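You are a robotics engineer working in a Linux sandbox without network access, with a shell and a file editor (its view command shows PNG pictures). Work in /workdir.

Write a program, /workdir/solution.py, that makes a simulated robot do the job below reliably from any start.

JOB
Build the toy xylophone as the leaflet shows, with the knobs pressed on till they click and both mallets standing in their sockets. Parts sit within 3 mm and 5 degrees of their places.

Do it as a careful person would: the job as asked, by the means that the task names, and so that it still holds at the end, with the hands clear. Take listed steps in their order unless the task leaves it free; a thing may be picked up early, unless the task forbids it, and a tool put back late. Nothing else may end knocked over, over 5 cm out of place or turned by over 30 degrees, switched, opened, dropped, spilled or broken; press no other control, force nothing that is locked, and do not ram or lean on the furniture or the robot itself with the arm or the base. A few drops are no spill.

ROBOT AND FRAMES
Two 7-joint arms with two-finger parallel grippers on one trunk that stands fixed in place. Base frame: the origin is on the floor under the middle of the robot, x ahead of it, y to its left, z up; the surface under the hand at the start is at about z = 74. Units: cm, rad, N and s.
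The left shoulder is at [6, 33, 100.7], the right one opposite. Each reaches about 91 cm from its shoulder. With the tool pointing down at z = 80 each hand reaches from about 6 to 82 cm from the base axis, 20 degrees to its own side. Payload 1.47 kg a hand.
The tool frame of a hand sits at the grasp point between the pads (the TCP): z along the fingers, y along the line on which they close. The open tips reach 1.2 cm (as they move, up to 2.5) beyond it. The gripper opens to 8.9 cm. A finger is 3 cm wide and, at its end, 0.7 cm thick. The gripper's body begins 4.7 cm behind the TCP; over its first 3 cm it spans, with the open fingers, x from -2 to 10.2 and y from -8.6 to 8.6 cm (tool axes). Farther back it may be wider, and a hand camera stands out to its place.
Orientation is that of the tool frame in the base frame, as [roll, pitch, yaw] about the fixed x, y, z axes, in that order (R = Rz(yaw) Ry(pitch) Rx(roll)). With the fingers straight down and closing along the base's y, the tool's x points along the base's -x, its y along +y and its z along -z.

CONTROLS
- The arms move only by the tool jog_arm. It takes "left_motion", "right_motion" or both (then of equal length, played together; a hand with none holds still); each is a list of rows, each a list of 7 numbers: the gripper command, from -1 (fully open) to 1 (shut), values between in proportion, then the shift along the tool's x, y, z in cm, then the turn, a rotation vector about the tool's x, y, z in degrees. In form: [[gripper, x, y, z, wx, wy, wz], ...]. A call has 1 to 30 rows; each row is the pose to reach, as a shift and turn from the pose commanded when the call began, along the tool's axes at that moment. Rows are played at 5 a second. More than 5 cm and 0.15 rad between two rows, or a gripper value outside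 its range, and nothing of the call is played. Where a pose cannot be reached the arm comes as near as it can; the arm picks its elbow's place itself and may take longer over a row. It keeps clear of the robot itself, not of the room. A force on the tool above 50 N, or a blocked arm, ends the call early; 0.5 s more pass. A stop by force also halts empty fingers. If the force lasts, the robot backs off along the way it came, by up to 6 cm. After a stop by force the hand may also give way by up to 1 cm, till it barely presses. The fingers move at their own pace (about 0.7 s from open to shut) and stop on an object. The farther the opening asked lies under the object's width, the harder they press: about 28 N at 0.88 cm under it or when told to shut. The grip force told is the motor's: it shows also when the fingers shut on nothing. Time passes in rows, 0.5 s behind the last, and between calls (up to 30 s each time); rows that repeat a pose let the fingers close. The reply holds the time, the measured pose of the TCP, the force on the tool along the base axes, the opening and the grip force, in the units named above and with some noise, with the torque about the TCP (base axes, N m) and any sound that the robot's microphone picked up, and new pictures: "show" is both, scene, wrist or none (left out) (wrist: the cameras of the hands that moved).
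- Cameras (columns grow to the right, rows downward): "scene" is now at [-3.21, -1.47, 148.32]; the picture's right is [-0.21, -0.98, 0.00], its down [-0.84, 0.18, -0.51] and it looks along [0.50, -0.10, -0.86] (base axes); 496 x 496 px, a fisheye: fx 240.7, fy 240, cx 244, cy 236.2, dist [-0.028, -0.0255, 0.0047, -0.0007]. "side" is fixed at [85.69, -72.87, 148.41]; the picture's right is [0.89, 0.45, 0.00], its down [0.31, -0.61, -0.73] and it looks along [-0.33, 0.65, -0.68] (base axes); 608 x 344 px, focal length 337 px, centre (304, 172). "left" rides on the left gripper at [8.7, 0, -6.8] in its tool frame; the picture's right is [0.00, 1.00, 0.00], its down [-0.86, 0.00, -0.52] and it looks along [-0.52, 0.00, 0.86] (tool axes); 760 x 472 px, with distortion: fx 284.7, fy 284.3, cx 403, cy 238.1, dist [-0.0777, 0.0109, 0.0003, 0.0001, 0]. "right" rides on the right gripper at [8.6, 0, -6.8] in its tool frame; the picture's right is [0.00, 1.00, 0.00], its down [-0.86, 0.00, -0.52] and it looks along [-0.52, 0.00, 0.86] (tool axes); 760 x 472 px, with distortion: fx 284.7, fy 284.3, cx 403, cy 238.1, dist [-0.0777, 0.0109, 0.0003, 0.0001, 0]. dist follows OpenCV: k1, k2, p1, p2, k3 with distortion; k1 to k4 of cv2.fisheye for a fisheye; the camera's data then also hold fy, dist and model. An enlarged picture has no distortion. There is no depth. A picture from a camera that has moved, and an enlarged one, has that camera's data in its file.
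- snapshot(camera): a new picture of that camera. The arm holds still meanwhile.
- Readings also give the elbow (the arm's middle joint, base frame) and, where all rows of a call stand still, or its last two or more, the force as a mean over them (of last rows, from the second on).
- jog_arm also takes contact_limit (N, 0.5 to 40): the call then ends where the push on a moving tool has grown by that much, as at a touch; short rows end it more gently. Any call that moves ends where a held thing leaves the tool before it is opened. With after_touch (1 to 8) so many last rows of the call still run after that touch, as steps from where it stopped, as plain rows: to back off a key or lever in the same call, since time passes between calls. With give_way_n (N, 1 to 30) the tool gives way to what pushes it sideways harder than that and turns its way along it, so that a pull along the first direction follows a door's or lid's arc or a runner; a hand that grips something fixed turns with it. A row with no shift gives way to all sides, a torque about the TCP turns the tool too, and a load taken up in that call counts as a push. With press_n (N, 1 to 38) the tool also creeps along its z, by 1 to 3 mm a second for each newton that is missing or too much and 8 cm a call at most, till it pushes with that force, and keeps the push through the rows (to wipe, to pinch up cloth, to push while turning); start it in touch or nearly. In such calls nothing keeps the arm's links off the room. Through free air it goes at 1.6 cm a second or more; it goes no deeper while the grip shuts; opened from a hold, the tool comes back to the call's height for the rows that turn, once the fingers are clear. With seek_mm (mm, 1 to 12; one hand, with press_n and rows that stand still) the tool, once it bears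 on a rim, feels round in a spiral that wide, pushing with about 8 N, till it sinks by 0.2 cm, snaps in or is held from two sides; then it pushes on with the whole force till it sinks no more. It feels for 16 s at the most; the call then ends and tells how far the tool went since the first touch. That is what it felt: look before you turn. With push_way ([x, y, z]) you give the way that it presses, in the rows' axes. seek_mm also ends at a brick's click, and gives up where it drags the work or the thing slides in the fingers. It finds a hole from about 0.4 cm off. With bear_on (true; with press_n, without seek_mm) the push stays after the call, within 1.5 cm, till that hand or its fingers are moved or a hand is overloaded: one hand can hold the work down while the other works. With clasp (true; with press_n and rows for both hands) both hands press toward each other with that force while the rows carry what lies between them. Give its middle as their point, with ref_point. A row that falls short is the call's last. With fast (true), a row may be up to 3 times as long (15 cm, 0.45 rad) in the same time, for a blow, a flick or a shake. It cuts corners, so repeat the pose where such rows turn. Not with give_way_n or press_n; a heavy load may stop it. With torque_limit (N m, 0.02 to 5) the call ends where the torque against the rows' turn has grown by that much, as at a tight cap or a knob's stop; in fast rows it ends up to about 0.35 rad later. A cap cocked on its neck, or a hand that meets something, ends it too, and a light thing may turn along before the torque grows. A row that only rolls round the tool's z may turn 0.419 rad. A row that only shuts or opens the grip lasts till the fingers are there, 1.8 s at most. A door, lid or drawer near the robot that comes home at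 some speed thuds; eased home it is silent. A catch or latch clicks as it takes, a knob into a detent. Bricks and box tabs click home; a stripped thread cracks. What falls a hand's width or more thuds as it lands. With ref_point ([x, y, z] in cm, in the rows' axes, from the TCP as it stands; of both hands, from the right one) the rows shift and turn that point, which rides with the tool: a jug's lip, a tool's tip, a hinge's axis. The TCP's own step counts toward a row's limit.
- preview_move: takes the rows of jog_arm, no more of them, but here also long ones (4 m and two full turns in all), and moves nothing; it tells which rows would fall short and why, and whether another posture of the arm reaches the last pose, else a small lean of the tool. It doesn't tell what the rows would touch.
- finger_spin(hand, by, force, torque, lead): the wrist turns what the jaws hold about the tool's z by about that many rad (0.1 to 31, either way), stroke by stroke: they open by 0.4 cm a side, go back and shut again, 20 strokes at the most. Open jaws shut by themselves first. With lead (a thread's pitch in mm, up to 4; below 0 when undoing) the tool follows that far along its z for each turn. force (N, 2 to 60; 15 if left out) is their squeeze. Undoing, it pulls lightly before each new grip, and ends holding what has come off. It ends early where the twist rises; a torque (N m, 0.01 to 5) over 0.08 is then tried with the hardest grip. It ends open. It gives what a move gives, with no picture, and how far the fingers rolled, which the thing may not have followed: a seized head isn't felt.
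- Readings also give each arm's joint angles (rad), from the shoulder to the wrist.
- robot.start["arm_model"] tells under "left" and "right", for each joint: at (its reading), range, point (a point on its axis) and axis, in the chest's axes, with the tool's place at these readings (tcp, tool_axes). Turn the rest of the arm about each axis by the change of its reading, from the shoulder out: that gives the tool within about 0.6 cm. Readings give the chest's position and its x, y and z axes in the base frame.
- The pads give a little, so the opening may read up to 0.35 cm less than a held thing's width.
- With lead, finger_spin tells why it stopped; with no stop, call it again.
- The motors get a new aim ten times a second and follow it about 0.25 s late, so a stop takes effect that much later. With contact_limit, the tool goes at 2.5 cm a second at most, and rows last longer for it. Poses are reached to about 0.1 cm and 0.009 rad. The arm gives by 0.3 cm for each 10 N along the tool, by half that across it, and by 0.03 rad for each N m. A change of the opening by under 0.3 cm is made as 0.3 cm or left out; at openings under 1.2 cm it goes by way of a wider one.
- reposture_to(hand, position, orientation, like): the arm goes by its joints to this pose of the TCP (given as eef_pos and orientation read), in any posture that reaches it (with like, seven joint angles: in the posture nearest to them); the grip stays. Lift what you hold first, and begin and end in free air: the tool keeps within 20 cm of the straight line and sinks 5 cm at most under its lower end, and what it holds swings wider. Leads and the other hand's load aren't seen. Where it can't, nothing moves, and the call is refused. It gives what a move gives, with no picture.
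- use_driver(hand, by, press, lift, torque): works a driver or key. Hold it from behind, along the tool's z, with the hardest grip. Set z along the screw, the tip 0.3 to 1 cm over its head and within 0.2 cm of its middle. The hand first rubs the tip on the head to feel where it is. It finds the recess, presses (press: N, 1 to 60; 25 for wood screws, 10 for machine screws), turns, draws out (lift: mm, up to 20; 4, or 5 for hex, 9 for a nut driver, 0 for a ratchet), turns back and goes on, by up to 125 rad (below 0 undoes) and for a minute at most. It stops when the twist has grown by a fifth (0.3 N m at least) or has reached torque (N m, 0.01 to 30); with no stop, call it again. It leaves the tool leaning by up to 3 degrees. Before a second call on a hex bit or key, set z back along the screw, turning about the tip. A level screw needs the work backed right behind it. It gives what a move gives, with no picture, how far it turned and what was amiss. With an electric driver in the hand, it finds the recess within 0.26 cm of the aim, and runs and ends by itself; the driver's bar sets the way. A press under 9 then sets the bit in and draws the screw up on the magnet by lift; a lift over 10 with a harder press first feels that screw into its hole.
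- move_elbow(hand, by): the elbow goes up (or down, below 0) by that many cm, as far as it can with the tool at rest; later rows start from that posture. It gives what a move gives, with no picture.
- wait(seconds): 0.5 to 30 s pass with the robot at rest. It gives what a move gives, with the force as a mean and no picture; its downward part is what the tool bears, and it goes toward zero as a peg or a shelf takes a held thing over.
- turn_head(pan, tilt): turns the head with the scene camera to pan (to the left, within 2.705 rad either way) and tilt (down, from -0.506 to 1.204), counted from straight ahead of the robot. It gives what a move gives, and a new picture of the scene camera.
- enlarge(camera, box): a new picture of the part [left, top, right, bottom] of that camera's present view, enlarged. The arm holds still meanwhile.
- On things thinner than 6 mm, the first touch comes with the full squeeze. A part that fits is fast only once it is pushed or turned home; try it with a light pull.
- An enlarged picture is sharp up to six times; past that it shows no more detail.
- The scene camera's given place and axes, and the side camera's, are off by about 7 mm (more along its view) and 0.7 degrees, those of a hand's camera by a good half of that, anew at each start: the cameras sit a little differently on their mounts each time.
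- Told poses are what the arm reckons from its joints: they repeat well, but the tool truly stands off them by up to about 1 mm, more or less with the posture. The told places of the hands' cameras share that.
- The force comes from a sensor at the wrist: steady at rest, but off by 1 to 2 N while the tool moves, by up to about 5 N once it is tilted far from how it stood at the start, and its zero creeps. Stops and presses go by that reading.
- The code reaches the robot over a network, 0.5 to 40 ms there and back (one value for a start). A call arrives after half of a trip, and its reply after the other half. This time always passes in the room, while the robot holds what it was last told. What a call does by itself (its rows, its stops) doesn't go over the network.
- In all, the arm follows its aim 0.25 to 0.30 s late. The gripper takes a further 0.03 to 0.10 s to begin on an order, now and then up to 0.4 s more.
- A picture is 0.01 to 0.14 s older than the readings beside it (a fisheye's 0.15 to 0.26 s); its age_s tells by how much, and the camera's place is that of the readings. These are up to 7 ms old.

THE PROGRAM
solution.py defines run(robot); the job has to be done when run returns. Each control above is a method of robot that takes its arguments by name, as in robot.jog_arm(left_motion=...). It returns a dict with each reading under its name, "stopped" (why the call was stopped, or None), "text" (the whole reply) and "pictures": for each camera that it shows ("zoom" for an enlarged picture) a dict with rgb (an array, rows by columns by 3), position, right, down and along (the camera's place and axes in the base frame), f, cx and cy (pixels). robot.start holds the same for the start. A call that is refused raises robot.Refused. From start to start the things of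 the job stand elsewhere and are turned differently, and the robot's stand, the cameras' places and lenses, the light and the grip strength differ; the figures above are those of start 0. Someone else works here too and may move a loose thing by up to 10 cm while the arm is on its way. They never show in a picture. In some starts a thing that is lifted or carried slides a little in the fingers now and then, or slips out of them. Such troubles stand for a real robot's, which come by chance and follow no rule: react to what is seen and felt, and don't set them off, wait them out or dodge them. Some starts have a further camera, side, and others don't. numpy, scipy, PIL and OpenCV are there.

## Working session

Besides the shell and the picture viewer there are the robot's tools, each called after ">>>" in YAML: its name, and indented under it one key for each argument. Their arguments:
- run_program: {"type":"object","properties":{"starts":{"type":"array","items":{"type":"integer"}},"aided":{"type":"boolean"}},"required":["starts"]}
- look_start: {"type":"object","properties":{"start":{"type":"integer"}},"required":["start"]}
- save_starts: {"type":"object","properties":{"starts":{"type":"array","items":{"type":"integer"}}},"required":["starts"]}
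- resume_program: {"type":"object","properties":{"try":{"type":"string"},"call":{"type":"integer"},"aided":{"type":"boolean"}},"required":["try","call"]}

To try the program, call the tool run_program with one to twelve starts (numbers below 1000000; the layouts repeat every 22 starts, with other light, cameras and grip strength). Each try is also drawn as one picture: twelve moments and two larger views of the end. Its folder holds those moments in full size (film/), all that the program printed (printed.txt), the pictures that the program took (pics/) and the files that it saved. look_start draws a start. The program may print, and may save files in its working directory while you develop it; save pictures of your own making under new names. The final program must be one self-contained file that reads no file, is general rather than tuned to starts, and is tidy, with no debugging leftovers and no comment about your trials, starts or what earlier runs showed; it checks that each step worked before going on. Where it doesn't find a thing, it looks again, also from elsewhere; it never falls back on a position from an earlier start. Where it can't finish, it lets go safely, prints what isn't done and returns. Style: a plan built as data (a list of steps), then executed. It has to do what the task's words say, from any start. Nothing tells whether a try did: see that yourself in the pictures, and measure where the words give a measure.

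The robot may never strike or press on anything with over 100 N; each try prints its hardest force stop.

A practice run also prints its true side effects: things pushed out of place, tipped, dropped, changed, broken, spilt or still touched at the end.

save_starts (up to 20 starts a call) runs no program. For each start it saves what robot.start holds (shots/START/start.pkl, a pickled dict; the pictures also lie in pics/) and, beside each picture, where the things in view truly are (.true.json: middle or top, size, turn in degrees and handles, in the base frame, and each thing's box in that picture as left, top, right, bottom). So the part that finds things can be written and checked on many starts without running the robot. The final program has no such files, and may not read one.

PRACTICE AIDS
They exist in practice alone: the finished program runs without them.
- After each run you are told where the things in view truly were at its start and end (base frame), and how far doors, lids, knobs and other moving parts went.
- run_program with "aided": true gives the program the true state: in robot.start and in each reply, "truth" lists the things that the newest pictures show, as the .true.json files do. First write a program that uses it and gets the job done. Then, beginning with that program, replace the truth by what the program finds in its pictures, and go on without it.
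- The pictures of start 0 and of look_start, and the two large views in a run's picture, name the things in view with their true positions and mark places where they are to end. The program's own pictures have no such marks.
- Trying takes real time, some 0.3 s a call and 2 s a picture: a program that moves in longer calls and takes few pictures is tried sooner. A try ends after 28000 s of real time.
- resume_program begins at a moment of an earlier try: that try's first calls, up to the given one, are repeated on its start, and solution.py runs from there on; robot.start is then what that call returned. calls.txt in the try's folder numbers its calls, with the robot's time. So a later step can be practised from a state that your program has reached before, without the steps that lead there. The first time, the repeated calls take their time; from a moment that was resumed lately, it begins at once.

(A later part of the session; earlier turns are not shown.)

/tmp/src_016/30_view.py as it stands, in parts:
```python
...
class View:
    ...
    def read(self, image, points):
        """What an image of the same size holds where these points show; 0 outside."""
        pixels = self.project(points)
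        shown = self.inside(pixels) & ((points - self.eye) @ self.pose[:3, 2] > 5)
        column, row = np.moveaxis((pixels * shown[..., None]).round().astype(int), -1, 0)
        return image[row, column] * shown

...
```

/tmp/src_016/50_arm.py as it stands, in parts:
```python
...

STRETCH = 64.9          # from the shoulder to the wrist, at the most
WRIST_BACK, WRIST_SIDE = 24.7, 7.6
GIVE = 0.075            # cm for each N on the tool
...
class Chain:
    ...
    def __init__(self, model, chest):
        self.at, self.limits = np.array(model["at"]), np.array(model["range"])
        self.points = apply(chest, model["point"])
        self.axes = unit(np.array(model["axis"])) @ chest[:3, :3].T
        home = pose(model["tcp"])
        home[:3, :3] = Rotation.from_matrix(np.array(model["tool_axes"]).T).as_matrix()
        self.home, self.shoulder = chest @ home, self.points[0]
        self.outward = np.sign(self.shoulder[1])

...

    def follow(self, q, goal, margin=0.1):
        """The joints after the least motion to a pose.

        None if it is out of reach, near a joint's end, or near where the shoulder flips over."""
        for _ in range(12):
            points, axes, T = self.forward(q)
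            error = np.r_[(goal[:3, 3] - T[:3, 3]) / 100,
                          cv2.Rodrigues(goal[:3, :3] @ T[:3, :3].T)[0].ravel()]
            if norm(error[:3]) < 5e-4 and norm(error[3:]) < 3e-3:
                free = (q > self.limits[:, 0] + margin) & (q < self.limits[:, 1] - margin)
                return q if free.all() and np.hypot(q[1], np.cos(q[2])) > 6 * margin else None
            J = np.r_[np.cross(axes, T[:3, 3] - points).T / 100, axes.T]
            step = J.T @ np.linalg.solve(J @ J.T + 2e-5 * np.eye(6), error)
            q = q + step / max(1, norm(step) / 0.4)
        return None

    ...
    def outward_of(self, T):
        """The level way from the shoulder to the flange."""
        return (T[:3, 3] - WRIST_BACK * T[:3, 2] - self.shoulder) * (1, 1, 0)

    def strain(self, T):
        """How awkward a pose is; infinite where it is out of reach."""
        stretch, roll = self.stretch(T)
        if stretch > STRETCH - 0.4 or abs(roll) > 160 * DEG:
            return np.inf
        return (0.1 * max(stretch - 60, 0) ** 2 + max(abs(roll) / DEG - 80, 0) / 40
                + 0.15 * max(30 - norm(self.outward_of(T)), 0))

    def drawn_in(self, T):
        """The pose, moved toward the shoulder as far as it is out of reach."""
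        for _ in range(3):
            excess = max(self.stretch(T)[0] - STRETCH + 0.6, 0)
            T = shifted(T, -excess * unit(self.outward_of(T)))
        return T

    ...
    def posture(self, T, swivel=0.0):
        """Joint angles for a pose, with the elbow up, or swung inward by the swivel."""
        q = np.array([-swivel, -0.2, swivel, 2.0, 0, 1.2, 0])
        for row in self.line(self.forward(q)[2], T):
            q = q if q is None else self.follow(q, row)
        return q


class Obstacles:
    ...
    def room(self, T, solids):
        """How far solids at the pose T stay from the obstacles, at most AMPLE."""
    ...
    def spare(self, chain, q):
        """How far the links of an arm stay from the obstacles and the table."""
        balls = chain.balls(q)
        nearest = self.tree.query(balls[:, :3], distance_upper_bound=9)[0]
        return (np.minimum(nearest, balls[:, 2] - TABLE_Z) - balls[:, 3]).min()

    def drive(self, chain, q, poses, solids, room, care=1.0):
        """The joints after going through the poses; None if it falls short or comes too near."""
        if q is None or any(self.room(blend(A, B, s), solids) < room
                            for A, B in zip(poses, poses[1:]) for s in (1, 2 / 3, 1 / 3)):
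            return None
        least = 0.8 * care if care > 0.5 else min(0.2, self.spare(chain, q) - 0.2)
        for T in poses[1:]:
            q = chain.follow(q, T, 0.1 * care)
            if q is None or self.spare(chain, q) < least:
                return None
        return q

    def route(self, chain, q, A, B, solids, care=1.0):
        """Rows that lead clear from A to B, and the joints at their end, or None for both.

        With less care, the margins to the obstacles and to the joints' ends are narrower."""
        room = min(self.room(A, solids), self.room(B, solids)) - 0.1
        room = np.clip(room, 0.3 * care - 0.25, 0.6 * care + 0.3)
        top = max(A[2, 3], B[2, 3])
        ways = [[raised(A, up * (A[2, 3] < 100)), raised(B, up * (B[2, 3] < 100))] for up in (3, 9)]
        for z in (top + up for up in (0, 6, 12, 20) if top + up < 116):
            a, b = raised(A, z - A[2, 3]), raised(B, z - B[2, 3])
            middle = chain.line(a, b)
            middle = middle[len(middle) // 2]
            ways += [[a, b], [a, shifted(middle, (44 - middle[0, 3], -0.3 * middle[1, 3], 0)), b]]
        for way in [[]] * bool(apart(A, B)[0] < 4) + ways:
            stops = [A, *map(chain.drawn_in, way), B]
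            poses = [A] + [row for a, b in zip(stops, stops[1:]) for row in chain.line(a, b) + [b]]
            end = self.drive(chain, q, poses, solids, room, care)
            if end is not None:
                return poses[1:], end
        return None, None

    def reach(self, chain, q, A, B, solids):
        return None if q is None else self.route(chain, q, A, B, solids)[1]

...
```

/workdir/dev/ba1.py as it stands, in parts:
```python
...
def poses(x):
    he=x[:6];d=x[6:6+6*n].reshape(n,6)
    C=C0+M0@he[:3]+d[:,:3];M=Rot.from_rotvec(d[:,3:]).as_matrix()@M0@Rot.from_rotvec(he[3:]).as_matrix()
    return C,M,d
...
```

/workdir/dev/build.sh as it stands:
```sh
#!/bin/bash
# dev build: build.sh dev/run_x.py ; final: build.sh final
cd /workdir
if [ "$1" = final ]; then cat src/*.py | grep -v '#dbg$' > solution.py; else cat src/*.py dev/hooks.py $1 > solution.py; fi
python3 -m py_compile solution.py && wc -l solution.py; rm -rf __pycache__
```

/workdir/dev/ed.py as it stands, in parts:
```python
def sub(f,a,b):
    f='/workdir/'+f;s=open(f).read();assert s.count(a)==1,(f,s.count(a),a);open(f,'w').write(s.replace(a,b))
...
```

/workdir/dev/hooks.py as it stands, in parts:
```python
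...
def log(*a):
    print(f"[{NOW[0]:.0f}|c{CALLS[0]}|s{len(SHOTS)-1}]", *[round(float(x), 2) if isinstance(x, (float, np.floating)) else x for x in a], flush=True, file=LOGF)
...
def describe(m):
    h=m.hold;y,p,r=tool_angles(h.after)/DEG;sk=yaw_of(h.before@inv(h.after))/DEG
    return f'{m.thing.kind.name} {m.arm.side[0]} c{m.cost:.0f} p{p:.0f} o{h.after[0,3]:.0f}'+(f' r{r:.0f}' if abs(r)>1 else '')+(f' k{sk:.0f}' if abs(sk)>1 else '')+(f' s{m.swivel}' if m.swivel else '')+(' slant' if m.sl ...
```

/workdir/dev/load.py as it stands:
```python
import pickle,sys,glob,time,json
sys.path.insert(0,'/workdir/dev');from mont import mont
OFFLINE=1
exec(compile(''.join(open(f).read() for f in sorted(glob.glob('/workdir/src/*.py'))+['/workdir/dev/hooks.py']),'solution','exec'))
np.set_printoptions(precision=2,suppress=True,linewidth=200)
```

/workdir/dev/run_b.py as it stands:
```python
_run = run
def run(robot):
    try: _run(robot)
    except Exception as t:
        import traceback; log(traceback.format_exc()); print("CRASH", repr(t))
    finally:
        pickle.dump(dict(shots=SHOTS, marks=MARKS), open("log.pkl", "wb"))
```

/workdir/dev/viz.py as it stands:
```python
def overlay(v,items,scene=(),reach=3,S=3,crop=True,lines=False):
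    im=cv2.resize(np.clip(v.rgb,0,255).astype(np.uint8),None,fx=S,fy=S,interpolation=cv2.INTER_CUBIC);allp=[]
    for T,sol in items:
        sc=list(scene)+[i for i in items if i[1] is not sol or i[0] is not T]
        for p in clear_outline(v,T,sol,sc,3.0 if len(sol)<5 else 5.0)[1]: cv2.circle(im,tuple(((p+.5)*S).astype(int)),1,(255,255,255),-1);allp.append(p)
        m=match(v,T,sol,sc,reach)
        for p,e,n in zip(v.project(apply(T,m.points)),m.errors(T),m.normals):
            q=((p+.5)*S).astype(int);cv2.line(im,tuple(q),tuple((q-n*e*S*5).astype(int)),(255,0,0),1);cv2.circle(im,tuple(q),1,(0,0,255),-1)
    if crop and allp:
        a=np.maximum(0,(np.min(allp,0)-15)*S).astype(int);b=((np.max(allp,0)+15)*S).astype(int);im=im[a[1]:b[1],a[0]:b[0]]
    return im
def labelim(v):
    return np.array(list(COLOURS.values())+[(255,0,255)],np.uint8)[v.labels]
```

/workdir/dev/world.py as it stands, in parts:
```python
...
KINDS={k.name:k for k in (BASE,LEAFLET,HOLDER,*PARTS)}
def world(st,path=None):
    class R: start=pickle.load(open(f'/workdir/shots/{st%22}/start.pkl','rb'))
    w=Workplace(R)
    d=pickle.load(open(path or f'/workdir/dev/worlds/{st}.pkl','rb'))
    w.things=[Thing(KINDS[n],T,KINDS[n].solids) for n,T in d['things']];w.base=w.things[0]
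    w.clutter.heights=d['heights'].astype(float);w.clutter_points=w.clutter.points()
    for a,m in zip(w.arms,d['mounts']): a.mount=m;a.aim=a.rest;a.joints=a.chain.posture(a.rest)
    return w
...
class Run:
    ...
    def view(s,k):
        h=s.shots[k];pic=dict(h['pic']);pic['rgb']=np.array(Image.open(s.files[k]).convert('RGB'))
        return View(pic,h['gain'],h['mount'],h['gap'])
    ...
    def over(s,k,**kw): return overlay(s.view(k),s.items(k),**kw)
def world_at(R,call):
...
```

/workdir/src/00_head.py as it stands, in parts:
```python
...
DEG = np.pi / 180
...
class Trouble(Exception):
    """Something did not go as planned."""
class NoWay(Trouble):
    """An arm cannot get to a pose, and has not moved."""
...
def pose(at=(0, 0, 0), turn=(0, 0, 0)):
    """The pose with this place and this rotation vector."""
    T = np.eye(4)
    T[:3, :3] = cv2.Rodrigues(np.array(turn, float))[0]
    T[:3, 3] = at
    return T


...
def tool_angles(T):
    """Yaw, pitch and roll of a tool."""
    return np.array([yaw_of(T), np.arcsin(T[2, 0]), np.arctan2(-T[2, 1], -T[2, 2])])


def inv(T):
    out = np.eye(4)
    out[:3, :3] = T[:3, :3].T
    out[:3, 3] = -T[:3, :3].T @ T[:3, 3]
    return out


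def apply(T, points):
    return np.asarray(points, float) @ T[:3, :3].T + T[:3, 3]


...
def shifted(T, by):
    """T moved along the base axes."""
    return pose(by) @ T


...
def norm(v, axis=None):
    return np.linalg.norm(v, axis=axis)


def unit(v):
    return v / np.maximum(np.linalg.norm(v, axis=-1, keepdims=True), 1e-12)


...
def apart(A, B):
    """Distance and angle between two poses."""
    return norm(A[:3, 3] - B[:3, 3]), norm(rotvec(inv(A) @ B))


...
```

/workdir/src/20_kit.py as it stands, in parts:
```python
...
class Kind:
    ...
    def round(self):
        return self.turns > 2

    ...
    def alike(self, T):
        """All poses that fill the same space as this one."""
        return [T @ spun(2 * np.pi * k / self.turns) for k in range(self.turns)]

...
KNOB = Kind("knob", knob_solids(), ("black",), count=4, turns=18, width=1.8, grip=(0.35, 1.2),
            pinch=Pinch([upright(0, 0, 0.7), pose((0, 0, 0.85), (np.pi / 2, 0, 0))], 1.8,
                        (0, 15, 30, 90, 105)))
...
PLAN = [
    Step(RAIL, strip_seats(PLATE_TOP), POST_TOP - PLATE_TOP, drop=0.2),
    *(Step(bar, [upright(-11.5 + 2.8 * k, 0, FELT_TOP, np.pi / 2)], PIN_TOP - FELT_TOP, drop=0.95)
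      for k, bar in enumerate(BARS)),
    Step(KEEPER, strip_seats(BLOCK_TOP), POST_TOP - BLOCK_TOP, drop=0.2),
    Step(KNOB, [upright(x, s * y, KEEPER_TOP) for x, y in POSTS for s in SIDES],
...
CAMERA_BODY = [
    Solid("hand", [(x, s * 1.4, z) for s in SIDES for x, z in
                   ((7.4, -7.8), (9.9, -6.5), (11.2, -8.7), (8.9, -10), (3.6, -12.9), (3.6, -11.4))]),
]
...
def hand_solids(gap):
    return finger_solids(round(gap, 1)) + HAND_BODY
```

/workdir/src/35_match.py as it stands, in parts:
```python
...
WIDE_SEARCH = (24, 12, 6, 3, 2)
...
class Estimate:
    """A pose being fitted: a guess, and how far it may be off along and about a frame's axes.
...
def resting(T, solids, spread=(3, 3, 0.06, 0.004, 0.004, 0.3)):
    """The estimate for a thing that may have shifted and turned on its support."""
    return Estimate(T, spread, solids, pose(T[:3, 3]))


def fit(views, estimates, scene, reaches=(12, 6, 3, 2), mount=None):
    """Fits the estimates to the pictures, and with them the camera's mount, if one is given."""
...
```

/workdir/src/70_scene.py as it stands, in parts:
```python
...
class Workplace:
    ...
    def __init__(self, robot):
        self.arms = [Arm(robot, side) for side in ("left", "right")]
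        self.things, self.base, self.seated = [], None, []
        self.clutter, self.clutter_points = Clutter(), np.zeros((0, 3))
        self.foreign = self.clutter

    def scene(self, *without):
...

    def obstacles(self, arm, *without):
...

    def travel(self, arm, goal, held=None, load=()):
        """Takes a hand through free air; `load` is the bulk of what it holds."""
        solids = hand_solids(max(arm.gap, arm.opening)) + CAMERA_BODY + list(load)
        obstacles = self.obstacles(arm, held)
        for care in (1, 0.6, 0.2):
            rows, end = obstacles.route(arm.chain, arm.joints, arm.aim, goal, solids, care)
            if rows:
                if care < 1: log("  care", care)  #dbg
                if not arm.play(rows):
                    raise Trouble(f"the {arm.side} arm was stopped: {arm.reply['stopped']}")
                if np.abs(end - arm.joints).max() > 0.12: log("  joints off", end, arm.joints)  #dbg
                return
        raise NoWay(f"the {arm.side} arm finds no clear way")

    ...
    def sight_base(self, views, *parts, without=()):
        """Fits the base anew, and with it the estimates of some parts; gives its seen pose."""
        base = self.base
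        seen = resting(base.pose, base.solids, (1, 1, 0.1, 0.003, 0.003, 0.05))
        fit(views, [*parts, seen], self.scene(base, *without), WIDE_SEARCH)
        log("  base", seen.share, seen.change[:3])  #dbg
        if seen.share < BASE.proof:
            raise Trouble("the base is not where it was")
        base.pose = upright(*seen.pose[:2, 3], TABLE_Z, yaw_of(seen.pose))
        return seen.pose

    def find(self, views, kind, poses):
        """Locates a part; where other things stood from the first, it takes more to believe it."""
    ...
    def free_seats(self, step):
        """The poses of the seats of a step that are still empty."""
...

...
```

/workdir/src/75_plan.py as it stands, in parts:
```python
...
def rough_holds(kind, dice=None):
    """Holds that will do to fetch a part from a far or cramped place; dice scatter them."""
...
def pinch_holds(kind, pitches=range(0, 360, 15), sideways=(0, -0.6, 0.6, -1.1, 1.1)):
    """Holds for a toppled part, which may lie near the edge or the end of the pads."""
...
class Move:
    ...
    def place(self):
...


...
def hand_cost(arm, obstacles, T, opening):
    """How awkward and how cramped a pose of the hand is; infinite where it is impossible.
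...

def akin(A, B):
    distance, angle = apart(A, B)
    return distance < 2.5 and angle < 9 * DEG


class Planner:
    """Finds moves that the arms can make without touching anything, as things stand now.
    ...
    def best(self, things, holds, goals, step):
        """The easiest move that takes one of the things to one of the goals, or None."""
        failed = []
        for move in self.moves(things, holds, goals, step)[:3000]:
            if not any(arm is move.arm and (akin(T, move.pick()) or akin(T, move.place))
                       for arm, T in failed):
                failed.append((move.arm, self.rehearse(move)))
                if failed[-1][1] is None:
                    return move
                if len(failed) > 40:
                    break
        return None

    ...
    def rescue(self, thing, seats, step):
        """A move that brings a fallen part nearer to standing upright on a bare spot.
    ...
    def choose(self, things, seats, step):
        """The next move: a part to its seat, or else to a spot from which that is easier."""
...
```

View /workdir/dev/a.png

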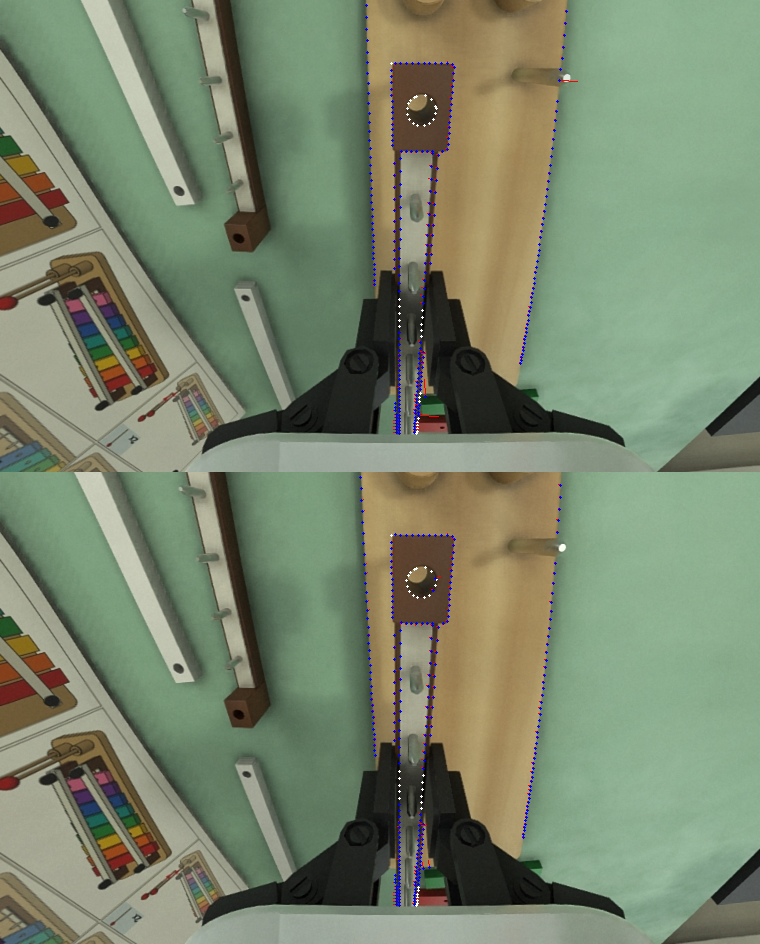

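```bash
cd /workdir; cat > /tmp/v4.py <<'E'
exec(open('/workdir/dev/world.py').read())
import sys
for name in sys.argv[1:]:
    R=Run(name);w0=world_at(R,min(R.d['marks']));B0=w0.base.pose;out=[];last=None
    for k,s in enumerate(R.shots):
        b=[f for f in s['fits'] if f['name']=='base']
        if not b or s['call']<min(R.d['marks']) or abs(b[-1]['spread'][0]-1)>1e-6: continue
        c=max(c for c in R.d['marks'] if c<=s['call'])
        if c==last: continue
        last=c
        w=world_at(R,s['call']);v=R.view(k);f=b[-1]
        parts=[Estimate(p['guess'],p['spread'][:6],KINDS[p['name']].solids,p['frame']) for p in s['fits'] if p['name']!='base'][-1:]
        nm=([p['name'] for p in s['fits'] if p['name']!='base']+['tap'])[0]
        seen=Estimate(f['guess'],(1,1,.1,.003,.003,.05),w.base.solids)
        fit([v],parts+[seen],w.scene(w.base),WIDE_SEARCH)
        e=(inv(B0)@seen.pose)[:3,3]
        out.append(f"{nm[:3]}{s['side'][0]} {seen.doubt[0]:.2f}:{e[0]:+.2f}")
    print(name[4:],' | '.join(out),flush=True)
E
(python3 /tmp/v4.py 019_start79 018_start36 018_start39 018_start41 018_start43 018_start44 > /tmp/o1 2>&1 &  python3 /tmp/v4.py 018_start45 018_start46 018_start47 018_start51 018_start55 018_start57 018_start60 >/tmp/o2 2>&1; wait); cat /tmp/o1 /tmp/o2
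```

```text
start79 rail 0.44:-0.31 | rail 0.44:-0.29 | rair 0.02:-0.01 | rair 0.01:-0.02 | redl 0.02:+0.01 | oral 0.01:+0.06 | yell 0.01:+0.08 | grel 0.01:+0.06 | tear 0.01:-0.00 | blur 0.01:+0.02 | purl 0.01:+0.05 | pinr 0.01:+0.02 | keel 0.02:-0.03 | keel 0.02:+0.71 | keer 0.01:+0.63 | knol 0.01:+0.62 | knol 0.01:+0.74 | knol 0.01:+0.65 | knol 0.02:+0.72 | malr 0.04:+0.60 | malr 0.03:+0.66
start36 rail 0.18:-0.04 | rair 0.01:-0.06 | redl 0.01:-0.09 | orar 0.01:+0.07 | yell 0.02:-0.03 | grel 0.02:-0.05 | tear 0.01:+0.09 | blur 0.02:+0.03 | purl 0.01:-0.06 | pinr 0.01:+0.04 | keer 0.01:-0.02 | keel 0.02:+0.00 | knol 0.01:+0.08 | knol 0.02:+0.03 | knol 0.01:-0.06 | knol 0.02:+0.02 | malr 0.04:-0.06 | malr 0.02:+0.00
start39 rair 0.01:-0.13 | rail 0.02:-0.01 | redl 0.01:-0.02 | orar 0.01:-0.09 | yell 0.01:-0.03 | grel 0.01:-0.03 | tear 0.01:-0.11 | blur 0.01:-0.11 | purl 0.01:-0.06 | pinr 0.01:-0.12 | keer 0.01:-0.12 | keel 0.01:-0.04 | knol 0.01:-0.03 | knol 0.01:-0.03 | knol 0.02:+0.01 | knol 0.02:+0.00 | malr 0.04:-0.13 | malr 0.02:-0.12
start41 rair 0.24:-0.18 | rail 0.01:-0.02 | redl 0.02:-0.01 | orar 0.01:-0.05 | yell 0.01:-0.03 | grel 0.01:-0.04 | tear 0.01:-0.05 | blur 0.01:-0.06 | purl 0.01:-0.03 | pinr 0.01:-0.07 | keer 0.02:-0.10 | keel 0.01:+0.01 | knol 0.01:-0.01 | knol 0.01:-0.03 | knol 0.02:-0.14 | knol 0.02:+0.01 | malr 0.05:-0.15 | malr 0.02:-0.08
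start43 rair 0.19:-0.02 | rail 0.03:-0.09 | redl 0.01:-0.02 | orar 0.01:-0.01 | yell 0.02:-0.05 | grel 0.01:-0.08 | tear 0.01:-0.02 | blur 0.01:-0.04 | purl 0.01:-0.05 | pinr 0.01:-0.05 | keer 0.02:-0.12 | keel 0.02:-0.11 | knol 0.03:-0.08 | knol 0.03:-0.03 | knol 0.02:-0.08 | knol 0.01:-0.03 | malr 0.04:-0.07 | malr 0.03:-0.03
start44 rair 0.01:-0.03 | rail 0.01:-0.19 | redl 0.01:-0.10 | orar 0.02:-0.13 | yell 0.01:-0.14 | grel 0.01:-0.13 | tear 0.01:-0.15 | blur 0.01:-0.13 | purl 0.01:-0.14 | pinr 0.01:-0.14 | keel 0.01:-0.17 | keer 0.01:-0.08 | knol 0.01:-0.16 | knol 0.01:-0.13 | knol 0.02:-0.09 | knol 0.01:-0.14 | malr 0.02:-0.06 | malr 0.02:-0.10
start45 rair 0.01:+0.03 | rail 0.02:-0.04 | redl 0.02:+0.05 | orar 0.01:+0.11 | yell 0.02:+0.03 | grel 0.02:-0.03 | tear 0.01:-0.00 | blur 0.01:-0.01 | purl 0.01:-0.04 | pinr 0.01:+0.01 | keer 0.01:+0.01 | keel 0.02:-0.08 | knol 0.01:+0.04 | knol 0.01:+0.00 | knol 0.02:+0.02 | knol 0.03:+0.07 | malr 0.04:-0.03 | malr 0.02:+0.02
start46 rair 0.01:-0.12 | rail 0.02:+0.02 | redl 0.01:-0.00 | orar 0.01:-0.06 | yell 0.01:-0.05 | grel 0.01:-0.04 | tear 0.01:-0.07 | blul 0.01:-0.03 | purl 0.01:-0.05 | pinr 0.01:-0.05 | keer 0.01:-0.07 | keel 0.02:+0.06 | knor 0.01:-0.08 | knol 0.01:+0.06 | knol 0.01:-0.01 | knol 0.01:-0.04 | malr 0.04:-0.06 | malr 0.02:-0.05
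start47 rair 0.01:-0.00 | rail 0.02:-0.02 | redl 0.01:-0.05 | orar 0.01:+0.11 | yell 0.01:+0.01 | grer 0.02:+0.13 | tear 0.02:+0.08 | blur 0.01:+0.05 | purl 0.01:-0.11 | pinr 0.01:+0.07 | keel 0.02:-0.07 | keel 0.02:-0.10 | keer 0.01:+0.12 | knol 0.01:+0.00 | knol 0.01:-0.01 | knol 0.01:-0.12 | knol 0.01:-0.16 | malr 0.04:-0.01 | malr 0.03:-0.07
start51 rair 0.01:-0.05 | rail 0.02:-0.08 | redl 0.02:-0.04 | orar 0.01:+0.03 | yell 0.01:-0.04 | grel 0.01:-0.09 | tear 0.01:+0.01 | blur 0.01:+0.01 | purr 0.01:-0.04 | pinr 0.01:-0.02 | keer 0.01:-0.06 | keel 0.01:-0.04 | knol 0.01:-0.08 | knol 0.01:-0.06 | knol 0.02:-0.04 | knol 0.02:-0.06 | malr 0.03:-0.00 | malr 0.02:-0.06
start55 rail 0.15:+0.04 | rair 0.01:-0.06 | redl 0.01:+0.03 | orar 0.01:+0.03 | yell 0.01:+0.05 | grel 0.01:+0.08 | tear 0.01:+0.02 | blur 0.01:-0.01 | purl 0.01:+0.02 | pinr 0.01:-0.01 | keel 0.02:+0.03 | keer 0.01:-0.09 | knol 0.01:+0.13 | knol 0.01:+0.10 | knol 0.03:+0.07 | knol 0.01:+0.09 | malr 0.03:-0.01 | malr 0.02:-0.02
start57 rail 0.20:-0.05 | rair 0.01:-0.13 | redl 0.02:-0.04 | oral 0.01:-0.04 | yell 0.01:-0.05 | grel 0.01:-0.06 | tear 0.01:-0.12 | blur 0.01:-0.10 | purl 0.01:-0.08 | pinr 0.01:-0.12 | keel 0.02:-0.06 | keer 0.01:-0.14 | knol 0.01:+0.02 | knol 0.01:-0.01 | knol 0.01:-0.05 | knol 0.02:-0.02 | malr 0.04:-0.17 | malr 0.03:-0.14
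start60 rair 0.02:+0.03 | rail 0.02:-0.03 | redl 0.01:-0.02 | orar 0.01:+0.06 | yell 0.01:-0.03 | grel 0.01:-0.03 | teal 0.01:-0.05 | blur 0.01:+0.03 | purl 0.01:-0.03 | pinr 0.01:+0.01 | keer 0.01:+0.02 | keel 0.02:-0.03 | knol 0.01:-0.01 | knol 0.01:-0.01 | knol 0.02:+0.01 | knol 0.02:-0.02 | malr 0.04:+0.01 | malr 0.02:+0.00
```

```bash
cd /workdir; n=$(grep -n "MISSEAT" runs/019_start79/log.txt | cut -d: -f1); sed -n "$((n-2)),$((n+42))p" runs/019_start79/log.txt | grep -v -E "held|care" | cut -c1-190; echo ======; n=$(grep -n "MISSEAT" runs/019_start72/log.txt | cut -d: -f1); sed -n "$((n)),$((n+60))p" runs/019_start72/log.txt | grep -v -E "held|care|misfit" | cut -c1-190 | head -36
```

```text
[1021|c533|s166]    misfit 0.07 height 2.74
[1026|c536|s166] MISSEAT 0.52
[1030|c539|s167]   base 0.87 [ 0.01 -0.01 -0.05]
[1030|c539|s167]  seated 0.94 0.43 0.93 tilt 2.73 
[1035|c542|s168]   base 0.73 [-0.16 -0.   -0.04]
[1038|c544|s168]  tap left 1.94
[1040|c545|s168]  tap left 1.93
[1041|c546|s168] TROUBLE the keeper strip does not sit right
[1089|c570|s178] stock ['keeper strip'] base 0.82 []
[1089|c570|s178]  leads 0.75@[60. 10. 80.] 0.73@[60. 10. 80.] 0.73@[60. 10. 80.] 0.18@[ 99. -35.  81.] 0.13@[ 76. -57.  75.] 0.09@[ 60. -46.  81.] 0.04@[ 73. -55.  76.] 0.03@[ 50. -45.  75.]
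[1136|c580|s182]   base 0.63 [ 0.39  0.29 -0.04]
[1136|c580|s182]  study [60.46  9.88 80.24] merit 0.62 [60.44  9.75 80.09] tilt 13.32 yaw 84.93 tidy False 
[1136|c580|s182] MOVE keeper strip l c1 p0 o-0 60,10 LAY >70,12
[1164|c583|s183]  at pick 0.96 [-0.12 -0.16  0.01 -0.02  0.01 -0.09] [0.01 0.14] wide 0.96
[1169|c586|s183]  gap 1.48 [1.3 0.6 0.8]
[1217|c611|s193] stock ['keeper strip'] base 0.81 []
[1217|c611|s193]  leads 0.85@[59. 10. 79.] 0.84@[59. 10. 79.] 0.14@[ 77. -57.  76.] 0.13@[60. 10. 80.] 0.11@[ 77. -57.  75.] 0.08@[53.  9. 79.] 0.05@[ 76. -56.  78.] 0.03@[ 62. -48.  83.]
[1261|c621|s197]   base 0.63 [-0.14 -0.05 -0.06]
[1261|c621|s197]  study [58.65  9.65 78.85] merit 0.63 [58.67  9.55 78.69] tilt 5.01 yaw -78.74 tidy False 
[1261|c621|s197] MOVE keeper strip r c4 p20 o-2 59,10 LAY >40,-6
[1292|c624|s198]  at pick 0.97 [ 0.06  0.07  0.   -0.02 -0.    0.36] [0.01 0.04] wide 0.97
[1297|c627|s198]  gap 1.44 [ 0.3 -1.1 -0.1]
[1314|c634|s198] MOVE keeper strip l c2 p0 o4 40,-6 >53,9
[1321|c637|s199]  at pick 0.98 [-0.04 -0.06 -0.01 -0.01  0.01 -0.38] [0.01 0.02] wide 0.98
[1326|c640|s199]  gap 1.4 [-0.6  0.  -1.8]
[1328|c642|s200] DROP keeper strip 7 11 [51.52  1.92 88.62]
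[1334|c646|s200] TROUBLE dropped on purpose
[1380|c669|s210] stock ['mallet'] base 0.93 [('keeper strip', array([44.8,  5.7]))]
[1380|c669|s210]  leads 0.80@[45.  6. 75.] 0.80@[45.  6. 75.] 0.36@[47. 64. 77.] 0.07@[40. -6. 75.] 0.05@[54.  8. 79.] 0.04@[40. 58. 81.] 0.03@[ 52. -62.  75.] 0.03@[ 63. -63.  75.]
[1422|c679|s214]   base 0.77 [ 0.02 -0.17 -0.07]
[1422|c679|s214]  study [44.81  5.69 74.5 ] merit 0.74 [44.86  5.6  74.5 ] tilt 0.02 yaw 99.26 tidy True 
[1422|c679|s214] MOVE keeper strip l c2 p0 o4 45,6 >53,9
[1433|c682|s215]  at pick 0.97 [ 0.01  0.   -0.01 -0.01 -0.   -0.03] [0.01 0.02] wide 0.97
[1438|c685|s215]  gap 1.4 [-0.7  0.6 -1.4]
[1443|c689|s217]   base 0.9 [ 0.06  0.11 -0.05]
======
[748|c338|s98] MISSEAT 0.45
[751|c341|s99]   base 0.83 [-0.01  0.01  0.01]
[751|c341|s99]  seated 0.94 0.47 1.26 tilt 3.51 
[756|c344|s100]   base 0.69 [-0.   -0.    0.03]
[760|c346|s100]  tap right 1.9
[762|c347|s100]  tap right 1.9
[763|c348|s100] TROUBLE the keeper strip does not sit right
[784|c359|s105]   swing left 1 [ 0.61 -0.16  0.06  2.23 -0.51  0.69  1.  ] [ 49.04   5.   101.77]
[810|c371|s110] stock ['keeper strip'] base 0.87 []
[810|c371|s110]  leads 0.95@[74.  9. 75.] 0.83@[57. -6. 80.] 0.83@[57. -6. 81.] 0.82@[57. -6. 80.] 0.82@[57. -6. 80.] 0.82@[57. -6. 80.] 0.18@[ 98. -40.  82.] 0.15@[ 64. -53.  83.]
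[859|c381|s114]   base 0.67 [ 0.02 -0.25 -0.  ]
[859|c381|s114]  study [57.19 -5.83 80.02] merit 0.79 [57.09 -5.97 80.13] tilt 4.08 yaw -89.74 tidy False 
[859|c381|s114] MOVE keeper strip l c4 p0 o6 74,9 >50,-6
[896|c384|s115]  at pick 0.94 [-0.1  -0.1  -0.02  0.06  0.    0.04] [0.01 0.02] wide 0.94
[902|c387|s115]  gap 1.39 [-0.3 -0.4  0.1]
[904|c389|s116] DROP keeper strip 11 27 [64.37  3.59 87.12]
[911|c393|s116] TROUBLE dropped on purpose
[932|c404|s121]   swing left 1 [ 0.52 -0.48  0.1   2.52 -0.41  0.68  0.88] [ 43.04  12.   101.77]
[955|c416|s126] stock ['keeper strip'] base 0.79 []
[955|c416|s126]  leads 0.71@[57. -6. 80.] 0.71@[57. -6. 80.] 0.56@[57. -6. 80.] 0.08@[ 53. -55.  80.] 0.07@[50. -7. 79.] 0.06@[51. 48. 78.] 0.04@[74.  9. 75.] -0.10@[ 61. -70.  75.]
[1004|c426|s130]   base 0.6 [-0.01 -0.26  0.01]
[1004|c426|s130]  study [57.14 -5.93 80.12] merit 0.73 [57.12 -5.95 80.09] tilt 3.96 yaw -89.76 tidy False 
[1004|c426|s130] MOVE keeper strip r c3 p0 o-0 k-12 57,-6 LAY >40,-6
[1039|c429|s131]  at pick 0.91 [ 0.09 -0.07 -0.01 -0.02  0.01 -0.09] [0.01 0.12] wide 0.91
[1044|c432|s131]  gap 1.39 [-1.1  1.8  0.3]
[1058|c439|s131] MOVE keeper strip l c2 p0 o4 40,-6 >50,-6
[1065|c442|s132]  at pick 0.97 [ 0.05  0.   -0.01  0.01 -0.   -0.11] [0.01 0.02] wide 0.97
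[1070|c445|s132]  gap 1.39 [-0.2 -0.2  0.7]
[1076|c449|s134]   base 0.78 [ 1.32  0.09 -0.04]
[1078|c451|s135]   base 0.78 [ 0.15 -0.02 -0.05]
[1080|c453|s136]   base 0.81 [-0.01 -0.   -0.06]
[1083|c455|s136]  lower 1.85
[1085|c457|s137]   base 0.8 [ 0.02  0.01 -0.05]
[1087|c459|s138]   base 0.79 [-0.01  0.02 -0.05]
[1090|c461|s138]  lower 1.82
[1092|c463|s139]   base 0.8 [ 0.01  0.01 -0.06]
```

```bash
cd /workdir; grep -B7 -A2 "no keeper" runs/019_start72/log.txt | grep -v -E "held|care|misfit" | cut -c1-190 | head -24; echo =====; grep -B6 -A5 "base is not" runs/019_start69/log.txt | cut -c1-170 | head -24;  grep -n "swing" runs/018*/log.txt | cut -c1-150 | head
```

```text
[1094|c465|s140]   base 0.79 [-0.04 -0.   -0.07]
[1100|c468|s140]  lower 0.2
[1103|c471|s141]   base 0.82 [ 0.02  0.02 -0.04]
[1103|c471|s141]  seated 0.97 0.24 0.08 tilt 0.25 
[1108|c472|s141] TROUBLE no keeper strip was found within reach
[1124|c481|s146]   swing left 1 [ 0.58 -0.15  0.09  2.23 -0.5   0.69  1.  ] [ 49.04   5.   101.77]
[1149|c493|s151] stock ['keeper strip'] base 0.91 []
[1149|c493|s151]  leads 0.86@[51. -6. 79.] 0.78@[51. -6. 80.] 0.36@[ 98. -41.  83.] 0.09@[ 64. -54.  83.] 0.08@[ 67. -69.  75.] 0.07@[ 58. -69.  75.] 0.05@[52. 48. 76.] -0.10@[59. -6. 79.]
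[1190|c503|s155]   base 0.81 [0.02 0.06 0.01]
[1190|c503|s155]  study [51.37 -5.99 80.29] merit 0.86 [51.29 -6.05 79.13] tilt 0.02 yaw 91.95 tidy False 
[1216|c513|s159]  study [ 97.68 -40.69  82.84] merit 0.27 [103.82 -51.96  74.7 ] tilt 90.0 yaw -89.71 tidy False 
[1216|c513|s159] TROUBLE no keeper strip was found within reach
[1237|c522|s164]   swing left 1 [ 0.49 -0.48  0.12  2.52 -0.39  0.69  0.86] [ 43.04  12.   101.77]
[1260|c534|s169] stock ['keeper strip'] base 0.91 []
=====
[89|c36|s15] stock [] base 0.97 []
[89|c36|s15] MOVE rail l c4 p0 o4 70,23 >61,12
[101|c39|s16]  at pick 0.95 [-0.03  0.04  0.01  0.   -0.03 -0.02] [0.01 0.01] wide 0.95
[106|c42|s16]  gap 1.4 [-0.2 -0.3  0. ]
[108|c44|s17]  held 0.9 [-0.03  0.02  0.07  0.05 -2.77 -0.36] true 
[116|c46|s18]   base 0.0 [0. 0. 0.]
[116|c46|s18] TROUBLE the base is not where it was
[116|c46|s18] DROP rail 7 28 [62.99 12.11 87.69]
[119|c48|s18]   ! left  ['heard: thud'] [-0.1 -0.1  0.1]
[170|c76|s28] stock ['rail'] base 0.97 [('base', array([55.3,  1.7]))]
[170|c76|s28]  leads 0.76@[63. 18. 75.] 0.20@[98. 44. 83.] 0.15@[ 55. -53.  75.] 0.06@[101. -23.  80.] 0.04@[ 58. -45.  75.] 0.03@[52.  3. 77.] 0.01@[58.  4. 77.] 0.00@[7
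[213|c85|s32]   base 0.87 [-0.1   0.02 -0.06]
runs/018_start43/log.txt:22:[168|c73|s26]   swing left 1 [ 0.6  -0.15  0.07  2.23 -0.51  0.69  1.01] [ 49.04   5.   101.77]
```

```bash
cd /workdir; cat dev/ed.py; cat > /tmp/e1.py <<'E'
exec(open('/workdir/dev/ed.py').read())
A='src/50_arm.py'
sub(A,"STRETCH = 64.9          # from the shoulder to the wrist, at the most\n","FOLD, STRETCH = 21.0, 64.9      # from the shoulder to the wrist, at the least and at the most\n")
sub(A,"""        self.points = apply(chest, model["point"])
""","""        self.limits[3, 1] -= 0.16   # near this end the arm would swing its elbow aside by itself
        self.points = apply(chest, model["point"])
""")
sub(A,'''    def follow(self, q, goal, margin=0.1):
        """The joints after the least motion to a pose.

        None if it is out of reach, near a joint's end, or near where the shoulder flips over."""
''','''    def leeway(self, q):
        """How far the joints are from their ends, and from where the shoulder flips over."""
        return min(*q - self.limits[:, 0], *self.limits[:, 1] - q, np.hypot(q[1], np.cos(q[2])) / 6)

    def follow(self, q, goal, leeway=0.1):
        """The joints after the least motion to a pose; None if it leaves them too little leeway."""
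''')
sub(A,"""                free = (q > self.limits[:, 0] + margin) & (q < self.limits[:, 1] - margin)
                return q if free.all() and np.hypot(q[1], np.cos(q[2])) > 6 * margin else None
""","""                return q if self.leeway(q) > leeway else None
""")
sub(A,"if stretch > STRETCH - 0.4 or abs(roll)","if not FOLD < stretch < STRETCH - 0.4 or abs(roll)")
sub(A,'''        """The pose, moved toward the shoulder as far as it is out of reach."""
        for _ in range(3):
            excess = max(self.stretch(T)[0] - STRETCH + 0.6, 0)
            T = shifted(T, -excess * unit(self.outward_of(T)))
''','''        """The pose, moved toward the shoulder or away from it as far as it is out of reach."""
        for _ in range(5):
            stretch = self.stretch(T)[0]
            excess = stretch - np.clip(stretch, FOLD + 2, STRETCH - 0.6)
            T = shifted(T, -excess * unit(self.outward_of(T)))
''')
sub(A,"""        least = 0.8 * care if care > 0.5 else min(0.2, self.spare(chain, q) - 0.2)
        for T in poses[1:]:
            q = chain.follow(q, T, 0.1 * care)
""","""        least, leeway = 0.8 * care, 0.1 * care
        if care < 0.5:
            least, leeway = min(0.4, self.spare(chain, q) - 0.2), min(0.06, chain.leeway(q) - 0.01)
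        for T in poses[1:]:
            q = chain.follow(q, T, leeway)
""")
sub(A,"        With less care, the margins to the obstacles and to the joints' ends are narrower.","        With less care the margins are narrower; the least care lets an arm out of a tight place.")
S='src/70_scene.py'
sub(S,"        self.things, self.base, self.seated = [], None, []\n","        self.things, self.base, self.seated, self.barred = [], None, [], []\n")
sub(S,'''        """Takes a hand through free air; `load` is the bulk of what it holds."""
''','''        """Takes a hand through free air; `load` is the bulk of what it holds.

        An empty hand is not sent again toward a pose on the way to which it was stopped."""
        if any(other is arm and akin(T, goal) for other, T in self.barred):
            raise NoWay(f"the {arm.side} arm was stopped on this way before")
''')
sub(S,"""                    raise Trouble(f"the {arm.side} arm was stopped: {arm.reply['stopped']}")
""","""                    self.barred += [(arm, goal)] * (held is None)
                    reason = arm.reply["stopped"] or "a pose was out of reach"
                    raise Trouble(f"the {arm.side} arm was stopped: {reason}")
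""")
sub(S,'''        """Fits the base anew, and with it the estimates of some parts; gives its seen pose."""
        base = self.base
        seen = resting(base.pose, base.solids, (1, 1, 0.1, 0.003, 0.003, 0.05))
        fit(views, [*parts, seen], self.scene(base, *without), WIDE_SEARCH)
        log("  base", seen.share, seen.change[:3])  #dbg
''','''        """Fits the base anew, and with it the estimates of some parts; gives its seen pose.

        Where neither of its ends shows, it is taken not to have moved lengthwise."""
        base = self.base
        for lengthwise in (1, 0.01):
            seen = Estimate(base.pose, (lengthwise, 1, 0.1, 0.003, 0.003, 0.05), base.solids)
            fit(views, [*parts, seen], self.scene(base, *without), WIDE_SEARCH)
            log("  base", seen.share, seen.change[:3], seen.doubt[0])  #dbg
            if seen.doubt[0] < 0.08 or abs(seen.change[1]) > 0.6:
                break
''')
P='src/75_plan.py'
sub(P,'''def akin(A, B):
    distance, angle = apart(A, B)
    return distance < 2.5 and angle < 9 * DEG


''','')
sub(P,"""                    return move
        return direct
""","""                    return move
        cramped = (self.rescue(thing, seats, step) for thing in things)
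        return direct or next(filter(None, cramped), None)
""")
E
python3 /tmp/e1.py; sed -n 60,121p src/00_head.py
```

```text
def sub(f,a,b):
    f='/workdir/'+f;s=open(f).read();assert s.count(a)==1,(f,s.count(a),a);open(f,'w').write(s.replace(a,b))
def between(f,a,b,new):
    f='/workdir/'+f;s=open(f).read();assert s.count(a)==1,(f,s.count(a),a);i=s.index(a);j=s.index(b,i+1) if b else len(s);open(f,'w').write(s[:i]+new+s[j:])
def inv(T):
    out = np.eye(4)
    out[:3, :3] = T[:3, :3].T
    out[:3, 3] = -T[:3, :3].T @ T[:3, 3]
    return out


def apply(T, points):
    return np.asarray(points, float) @ T[:3, :3].T + T[:3, 3]


def rotvec(R):
    return Rotation.from_matrix(R[:3, :3]).as_rotvec()


def twist(T):
    """Shift and rotation vector of a pose, as six numbers."""
    return np.r_[T[:3, 3], rotvec(T)]


def shifted(T, by):
    """T moved along the base axes."""
    return pose(by) @ T


def raised(T, by):
    return shifted(T, by * UP)


def yaw_of(T):
    return np.arctan2(T[1, 0], T[0, 0])


def wrap(angle):
    return (angle + np.pi) % (2 * np.pi) - np.pi


def norm(v, axis=None):
    return np.linalg.norm(v, axis=axis)


def unit(v):
    return v / np.maximum(np.linalg.norm(v, axis=-1, keepdims=True), 1e-12)


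def blend(A, B, s):
    """The pose at the share s of the way from A to B."""
    T = A @ pose(turn=s * rotvec(inv(A) @ B))
    T[:3, 3] = (1 - s) * A[:3, 3] + s * B[:3, 3]
    return T


def apart(A, B):
    """Distance and angle between two poses."""
    return norm(A[:3, 3] - B[:3, 3]), norm(rotvec(inv(A) @ B))


def grid(*axes):
    """All combinations of these coordinates, as an array of points."""
    return np.stack(np.meshgrid(*axes, indexing="ij"), -1).reshape(-1, len(axes))
```

```bash
cd /workdir; cat > /tmp/e2.py <<'E'
exec(open('/workdir/dev/ed.py').read())
sub('src/00_head.py','''def grid(*axes):''','''def akin(A, B):
    distance, angle = apart(A, B)
    return distance < 2.5 and angle < 9 * DEG


def grid(*axes):''')
S='src/70_scene.py'
sub(S,'''        An empty hand is not sent again toward a pose on the way to which it was stopped."""
        if any(other is arm and akin(T, goal) for other, T in self.barred):
''','''        An empty hand is not sent twice along a way on which it was stopped."""
        start = arm.aim
        if any(akin(A, start) and akin(B, goal) for A, B in self.barred):
''')
sub(S,"arm.chain, arm.joints, arm.aim, goal, solids, care)","arm.chain, arm.joints, start, goal, solids, care)")
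sub(S,"self.barred += [(arm, goal)] * (held is None)","self.barred += [(start, goal)] * (held is None)")
E
python3 /tmp/e2.py; cat dev/load.py; cat dev/tplan.py; cat > /tmp/t1.py <<'E'
exec(open('/workdir/dev/world.py').read())
import time
R=Run('019_start77');w=world_at(R,640)
for a in w.arms: a.aim=a.rest;a.joints=a.chain.posture(a.rest)
print([(t.kind.name,t.place.round(1)) for t in w.things])
th=[t for t in w.things if t.kind is KNOB and abs(t.place[1]-20)<2]
step=PLAN[-2];t0=time.time()
m=Planner(w).choose(th,w.free_seats(step),step)
print(m and describe(m),time.time()-t0)
E
python3 /tmp/t1.py
```

```text
import pickle,sys,glob,time,json
sys.path.insert(0,'/workdir/dev');from mont import mont
OFFLINE=1
exec(compile(''.join(open(f).read() for f in sorted(glob.glob('/workdir/src/*.py'))+['/workdir/dev/hooks.py']),'solution','exec'))
np.set_printoptions(precision=2,suppress=True,linewidth=200)
exec(open('/workdir/dev/world.py').read())
log=lambda *a:None
def describe2(m):
    h=m.hold;y,p,r=tool_angles(h.after)/DEG;sk=yaw_of(h.before@inv(h.after))/DEG
    return f'{m.thing.kind.name[:4]} {m.arm.side[0]} c{m.cost:.0f} p{p:.0f} o{h.after[0,3]:.0f}'+(f' r{r:.0f}' if abs(r)>1 else '')+(f' k{sk:.0f}' if abs(sk)>1 else '')+(f' s{m.swivel}' if m.swivel else '')+(f' >{m.goal[0,3]:.0f},{m.goal[1,3]:.0f}' if m.step is LAY_DOWN else '')
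for st in map(int,sys.argv[1:]):
    w=world(st);out=[];t0=time.time();w.base.solids=list(w.base.solids)
    for step in PLAN:
        seats=list(step.seats);n=0
        while seats:
            things=[t for t in w.things if t.kind is step.kind];t1=time.time();n+=1
            m=Planner(w).choose(things,[w.base.pose@s for s in seats],step) if n<10 else None;t1=time.time()-t1
            if m is None: out.append(f'**{step.kind.name[:4]} NONE {t1:.0f}s');th=max(things,key=lambda t:t.place[0]);k=0
            else:
                th=m.thing;k=int(np.argmin([norm((w.base.pose@s)[:3,3]-m.goal[:3,3]) for s in seats]))
                if m.cost>7 or m.step is LAY_DOWN or t1>5: out.append(describe2(m)+(f' {t1:.0f}s' if t1>5 else ''))
                if m.step is LAY_DOWN: th.pose=m.goal;th.fetched=True;continue
            w.things.remove(th);s=seats.pop(k);w.base.solids+=[x.moved(s) for x in step.kind.solids]
    print(st,f'{time.time()-t0:.0f}s',' | '.join(out),flush=True)
[('base', array([50.9,  7.2, 77.4])), ('leaflet', array([89.7, 10.6, 88.5])), ('mallet holder', array([ 76.9, -30.3,  76. ])), ('knob', array([75.7, 38.8, 74.8])), ('knob', array([60.4, 20.5, 74.8])), ('mallet', array([ 79.7, -30.4,  82. ])), ('mallet', array([ 74.1, -30.3,  82. ]))]
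None 7.384641885757446
```

```bash
cd /workdir; cat > /tmp/t1.py <<'E'
exec(open('/workdir/dev/world.py').read())
R=Run('019_start77');w=world_at(R,640)
for a in w.arms: a.aim=a.rest;a.joints=a.chain.posture(a.rest)
th=[t for t in w.things if t.kind is KNOB and abs(t.place[1]-20)<2]
print('in base',apply(inv(w.base.pose),th[0].place))
P=Planner(w);arm=w.arms[0]
for nm,ob in (('with',P.obstacles(arm)),('without',P.obstacles(arm,th[0]))):
  res=[]
  for h in pinch_holds(KNOB,sideways=(0,.6,-.6,1.1,-1.1))+rough_holds(KNOB):
    for T in KNOB.alike(th[0].pose):
        U=T@h.before
        if U[2,2]>-.3: continue
        r=ob.room(U,hand_solids(h.span+.8)+CAMERA_BODY)
        res.append((r,hand_cost(arm,ob,U,h.span+.8),tool_angles(U)/DEG,h.cost))
  res.sort(key=lambda r:-r[0]);print(nm)
  for r in res[:5]: print(round(r[0],2),round(r[1],1),r[2],round(r[3],1))
P=w.clutter_points;print(P[norm(P[:,:2]-th[0].place[:2],1)<6].shape, P[norm(P[:,:2]-th[0].place[:2],1)<6].max(0) if (norm(P[:,:2]-th[0].place[:2],1)<6).any() else '')
E
python3 /tmp/t1.py
```

```text
in base [-14.29   7.99   0.85]
with
0.01 inf [ 4.  0. -0.] 2.0
0.01 inf [-176.    0.   -0.] 2.0
-0.07 inf [-96.  60.  -0.] 2.0
-0.11 inf [-156.    0.   -0.] 2.0
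-0.11 inf [-156.   60.   -0.] 2.0
without
0.01 inf [ 4.  0. -0.] 2.0
0.01 inf [-176.    0.   -0.] 2.0
-0.07 inf [-96.  60.  -0.] 2.0
-0.11 inf [-156.    0.   -0.] 2.0
-0.11 inf [-156.   60.   -0.] 2.0
(0, 3) 
```

```bash
cd /workdir; ls dev/worlds | tr '\n' ' '; (timeout 570 python3 dev/tplan.py 0 1 2 3 4 5 6 7 8 9 10 > /tmp/o1 2>&1 & timeout 570 python3 dev/tplan.py 11 12 13 14 15 16 17 18 19 20 21 > /tmp/o2 2>&1; wait); cat /tmp/o1 /tmp/o2 | cut -c1-260
```

```text
0.pkl 1.pkl 10.pkl 11.pkl 12.pkl 13.pkl 15.pkl 16.pkl 18.pkl 2.pkl 20.pkl 3.pkl 4.pkl 5.pkl 6.pkl 7.pkl 8.pkl 9.pkl 0 11s yell l c8 p39 o-1 r-13 k-12 s0.35 >65,12
1 14s pink r c8 p20 o-0 | keep l c5 p30 o-2 k12 s0.35 >45,18 9s
2 14s pink r c6 p30 o-2 >35,-6 9s
3 10s gree l c4 p30 o-4 >45,12 | keep r c7 p30 o3
4 9s blue r c8 p10 o2 | purp l c7 p20 o-4 | knob l c7 p60 o-1 s0.35 >40,-6
5 11s oran r c8 p20 o-4 | pink r c1 p-10 o0 >40,-42 5s
6 37s rail r c5 p30 o-0 k-12 >40,-12 6s | oran r c3 p0 o6 >35,-30 5s | purp l c3 p40 o-1 >35,6 19s | pink r c7 p20 o-0
7 12s purp l c5 p0 o0 r10 >30,12 6s
8 9s knob l c5 p50 o-1 >50,12
9 18s teal r c8 p20 o-3 r-11 k-12 >45,-30 6s | purp l c7 p20 o-4 | keep r c13 p40 o-2 k48 >70,6 5s
10 8s gree l c7 p20 o-2 | teal r c7 p10 o-0 | blue r c15 p20 o0 r-11 k-36 >55,-12
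11 6s gree l c7 p0 o-4
12 9s red  l c6 p40 o-7 >60,12 | oran r c7 p20 o-0
13 7s 
Traceback (most recent call last):
  File "/workdir/dev/tplan.py", line 7, in <module>
    w=world(st);out=[];t0=time.time();w.base.solids=list(w.base.solids)
  File "<string>", line 6, in world
FileNotFoundError: [Errno 2] No such file or directory: '/workdir/dev/worlds/14.pkl'
```

```bash
cd /workdir; timeout 300 python3 dev/tplan.py 15 16 18 20 | cut -c1-260; dev/build.sh dev/run_b.py
```

```text
15 19s rail l c6 p30 o-2 >50,36 7s | pink r c5 p40 o-4 >45,12 6s | knob l c7 p30 o-0 s0.35
16 14s teal r c10 p40 o-5 k12 >40,0 | pink r c13 p29 o3 r12 k24 >35,-18 | knob l c7 p30 o-0
18 24s blue r c6 p40 o-1 k-12 >40,0 6s | keep l c4 p30 o-0 k12 s0.35 >50,12 13s | knob l c9 p40 o-1
20 16s yell l c8 p0 o4 | purp l c9 p50 o-5 k12 >65,12 8s
2080 solution.py
```

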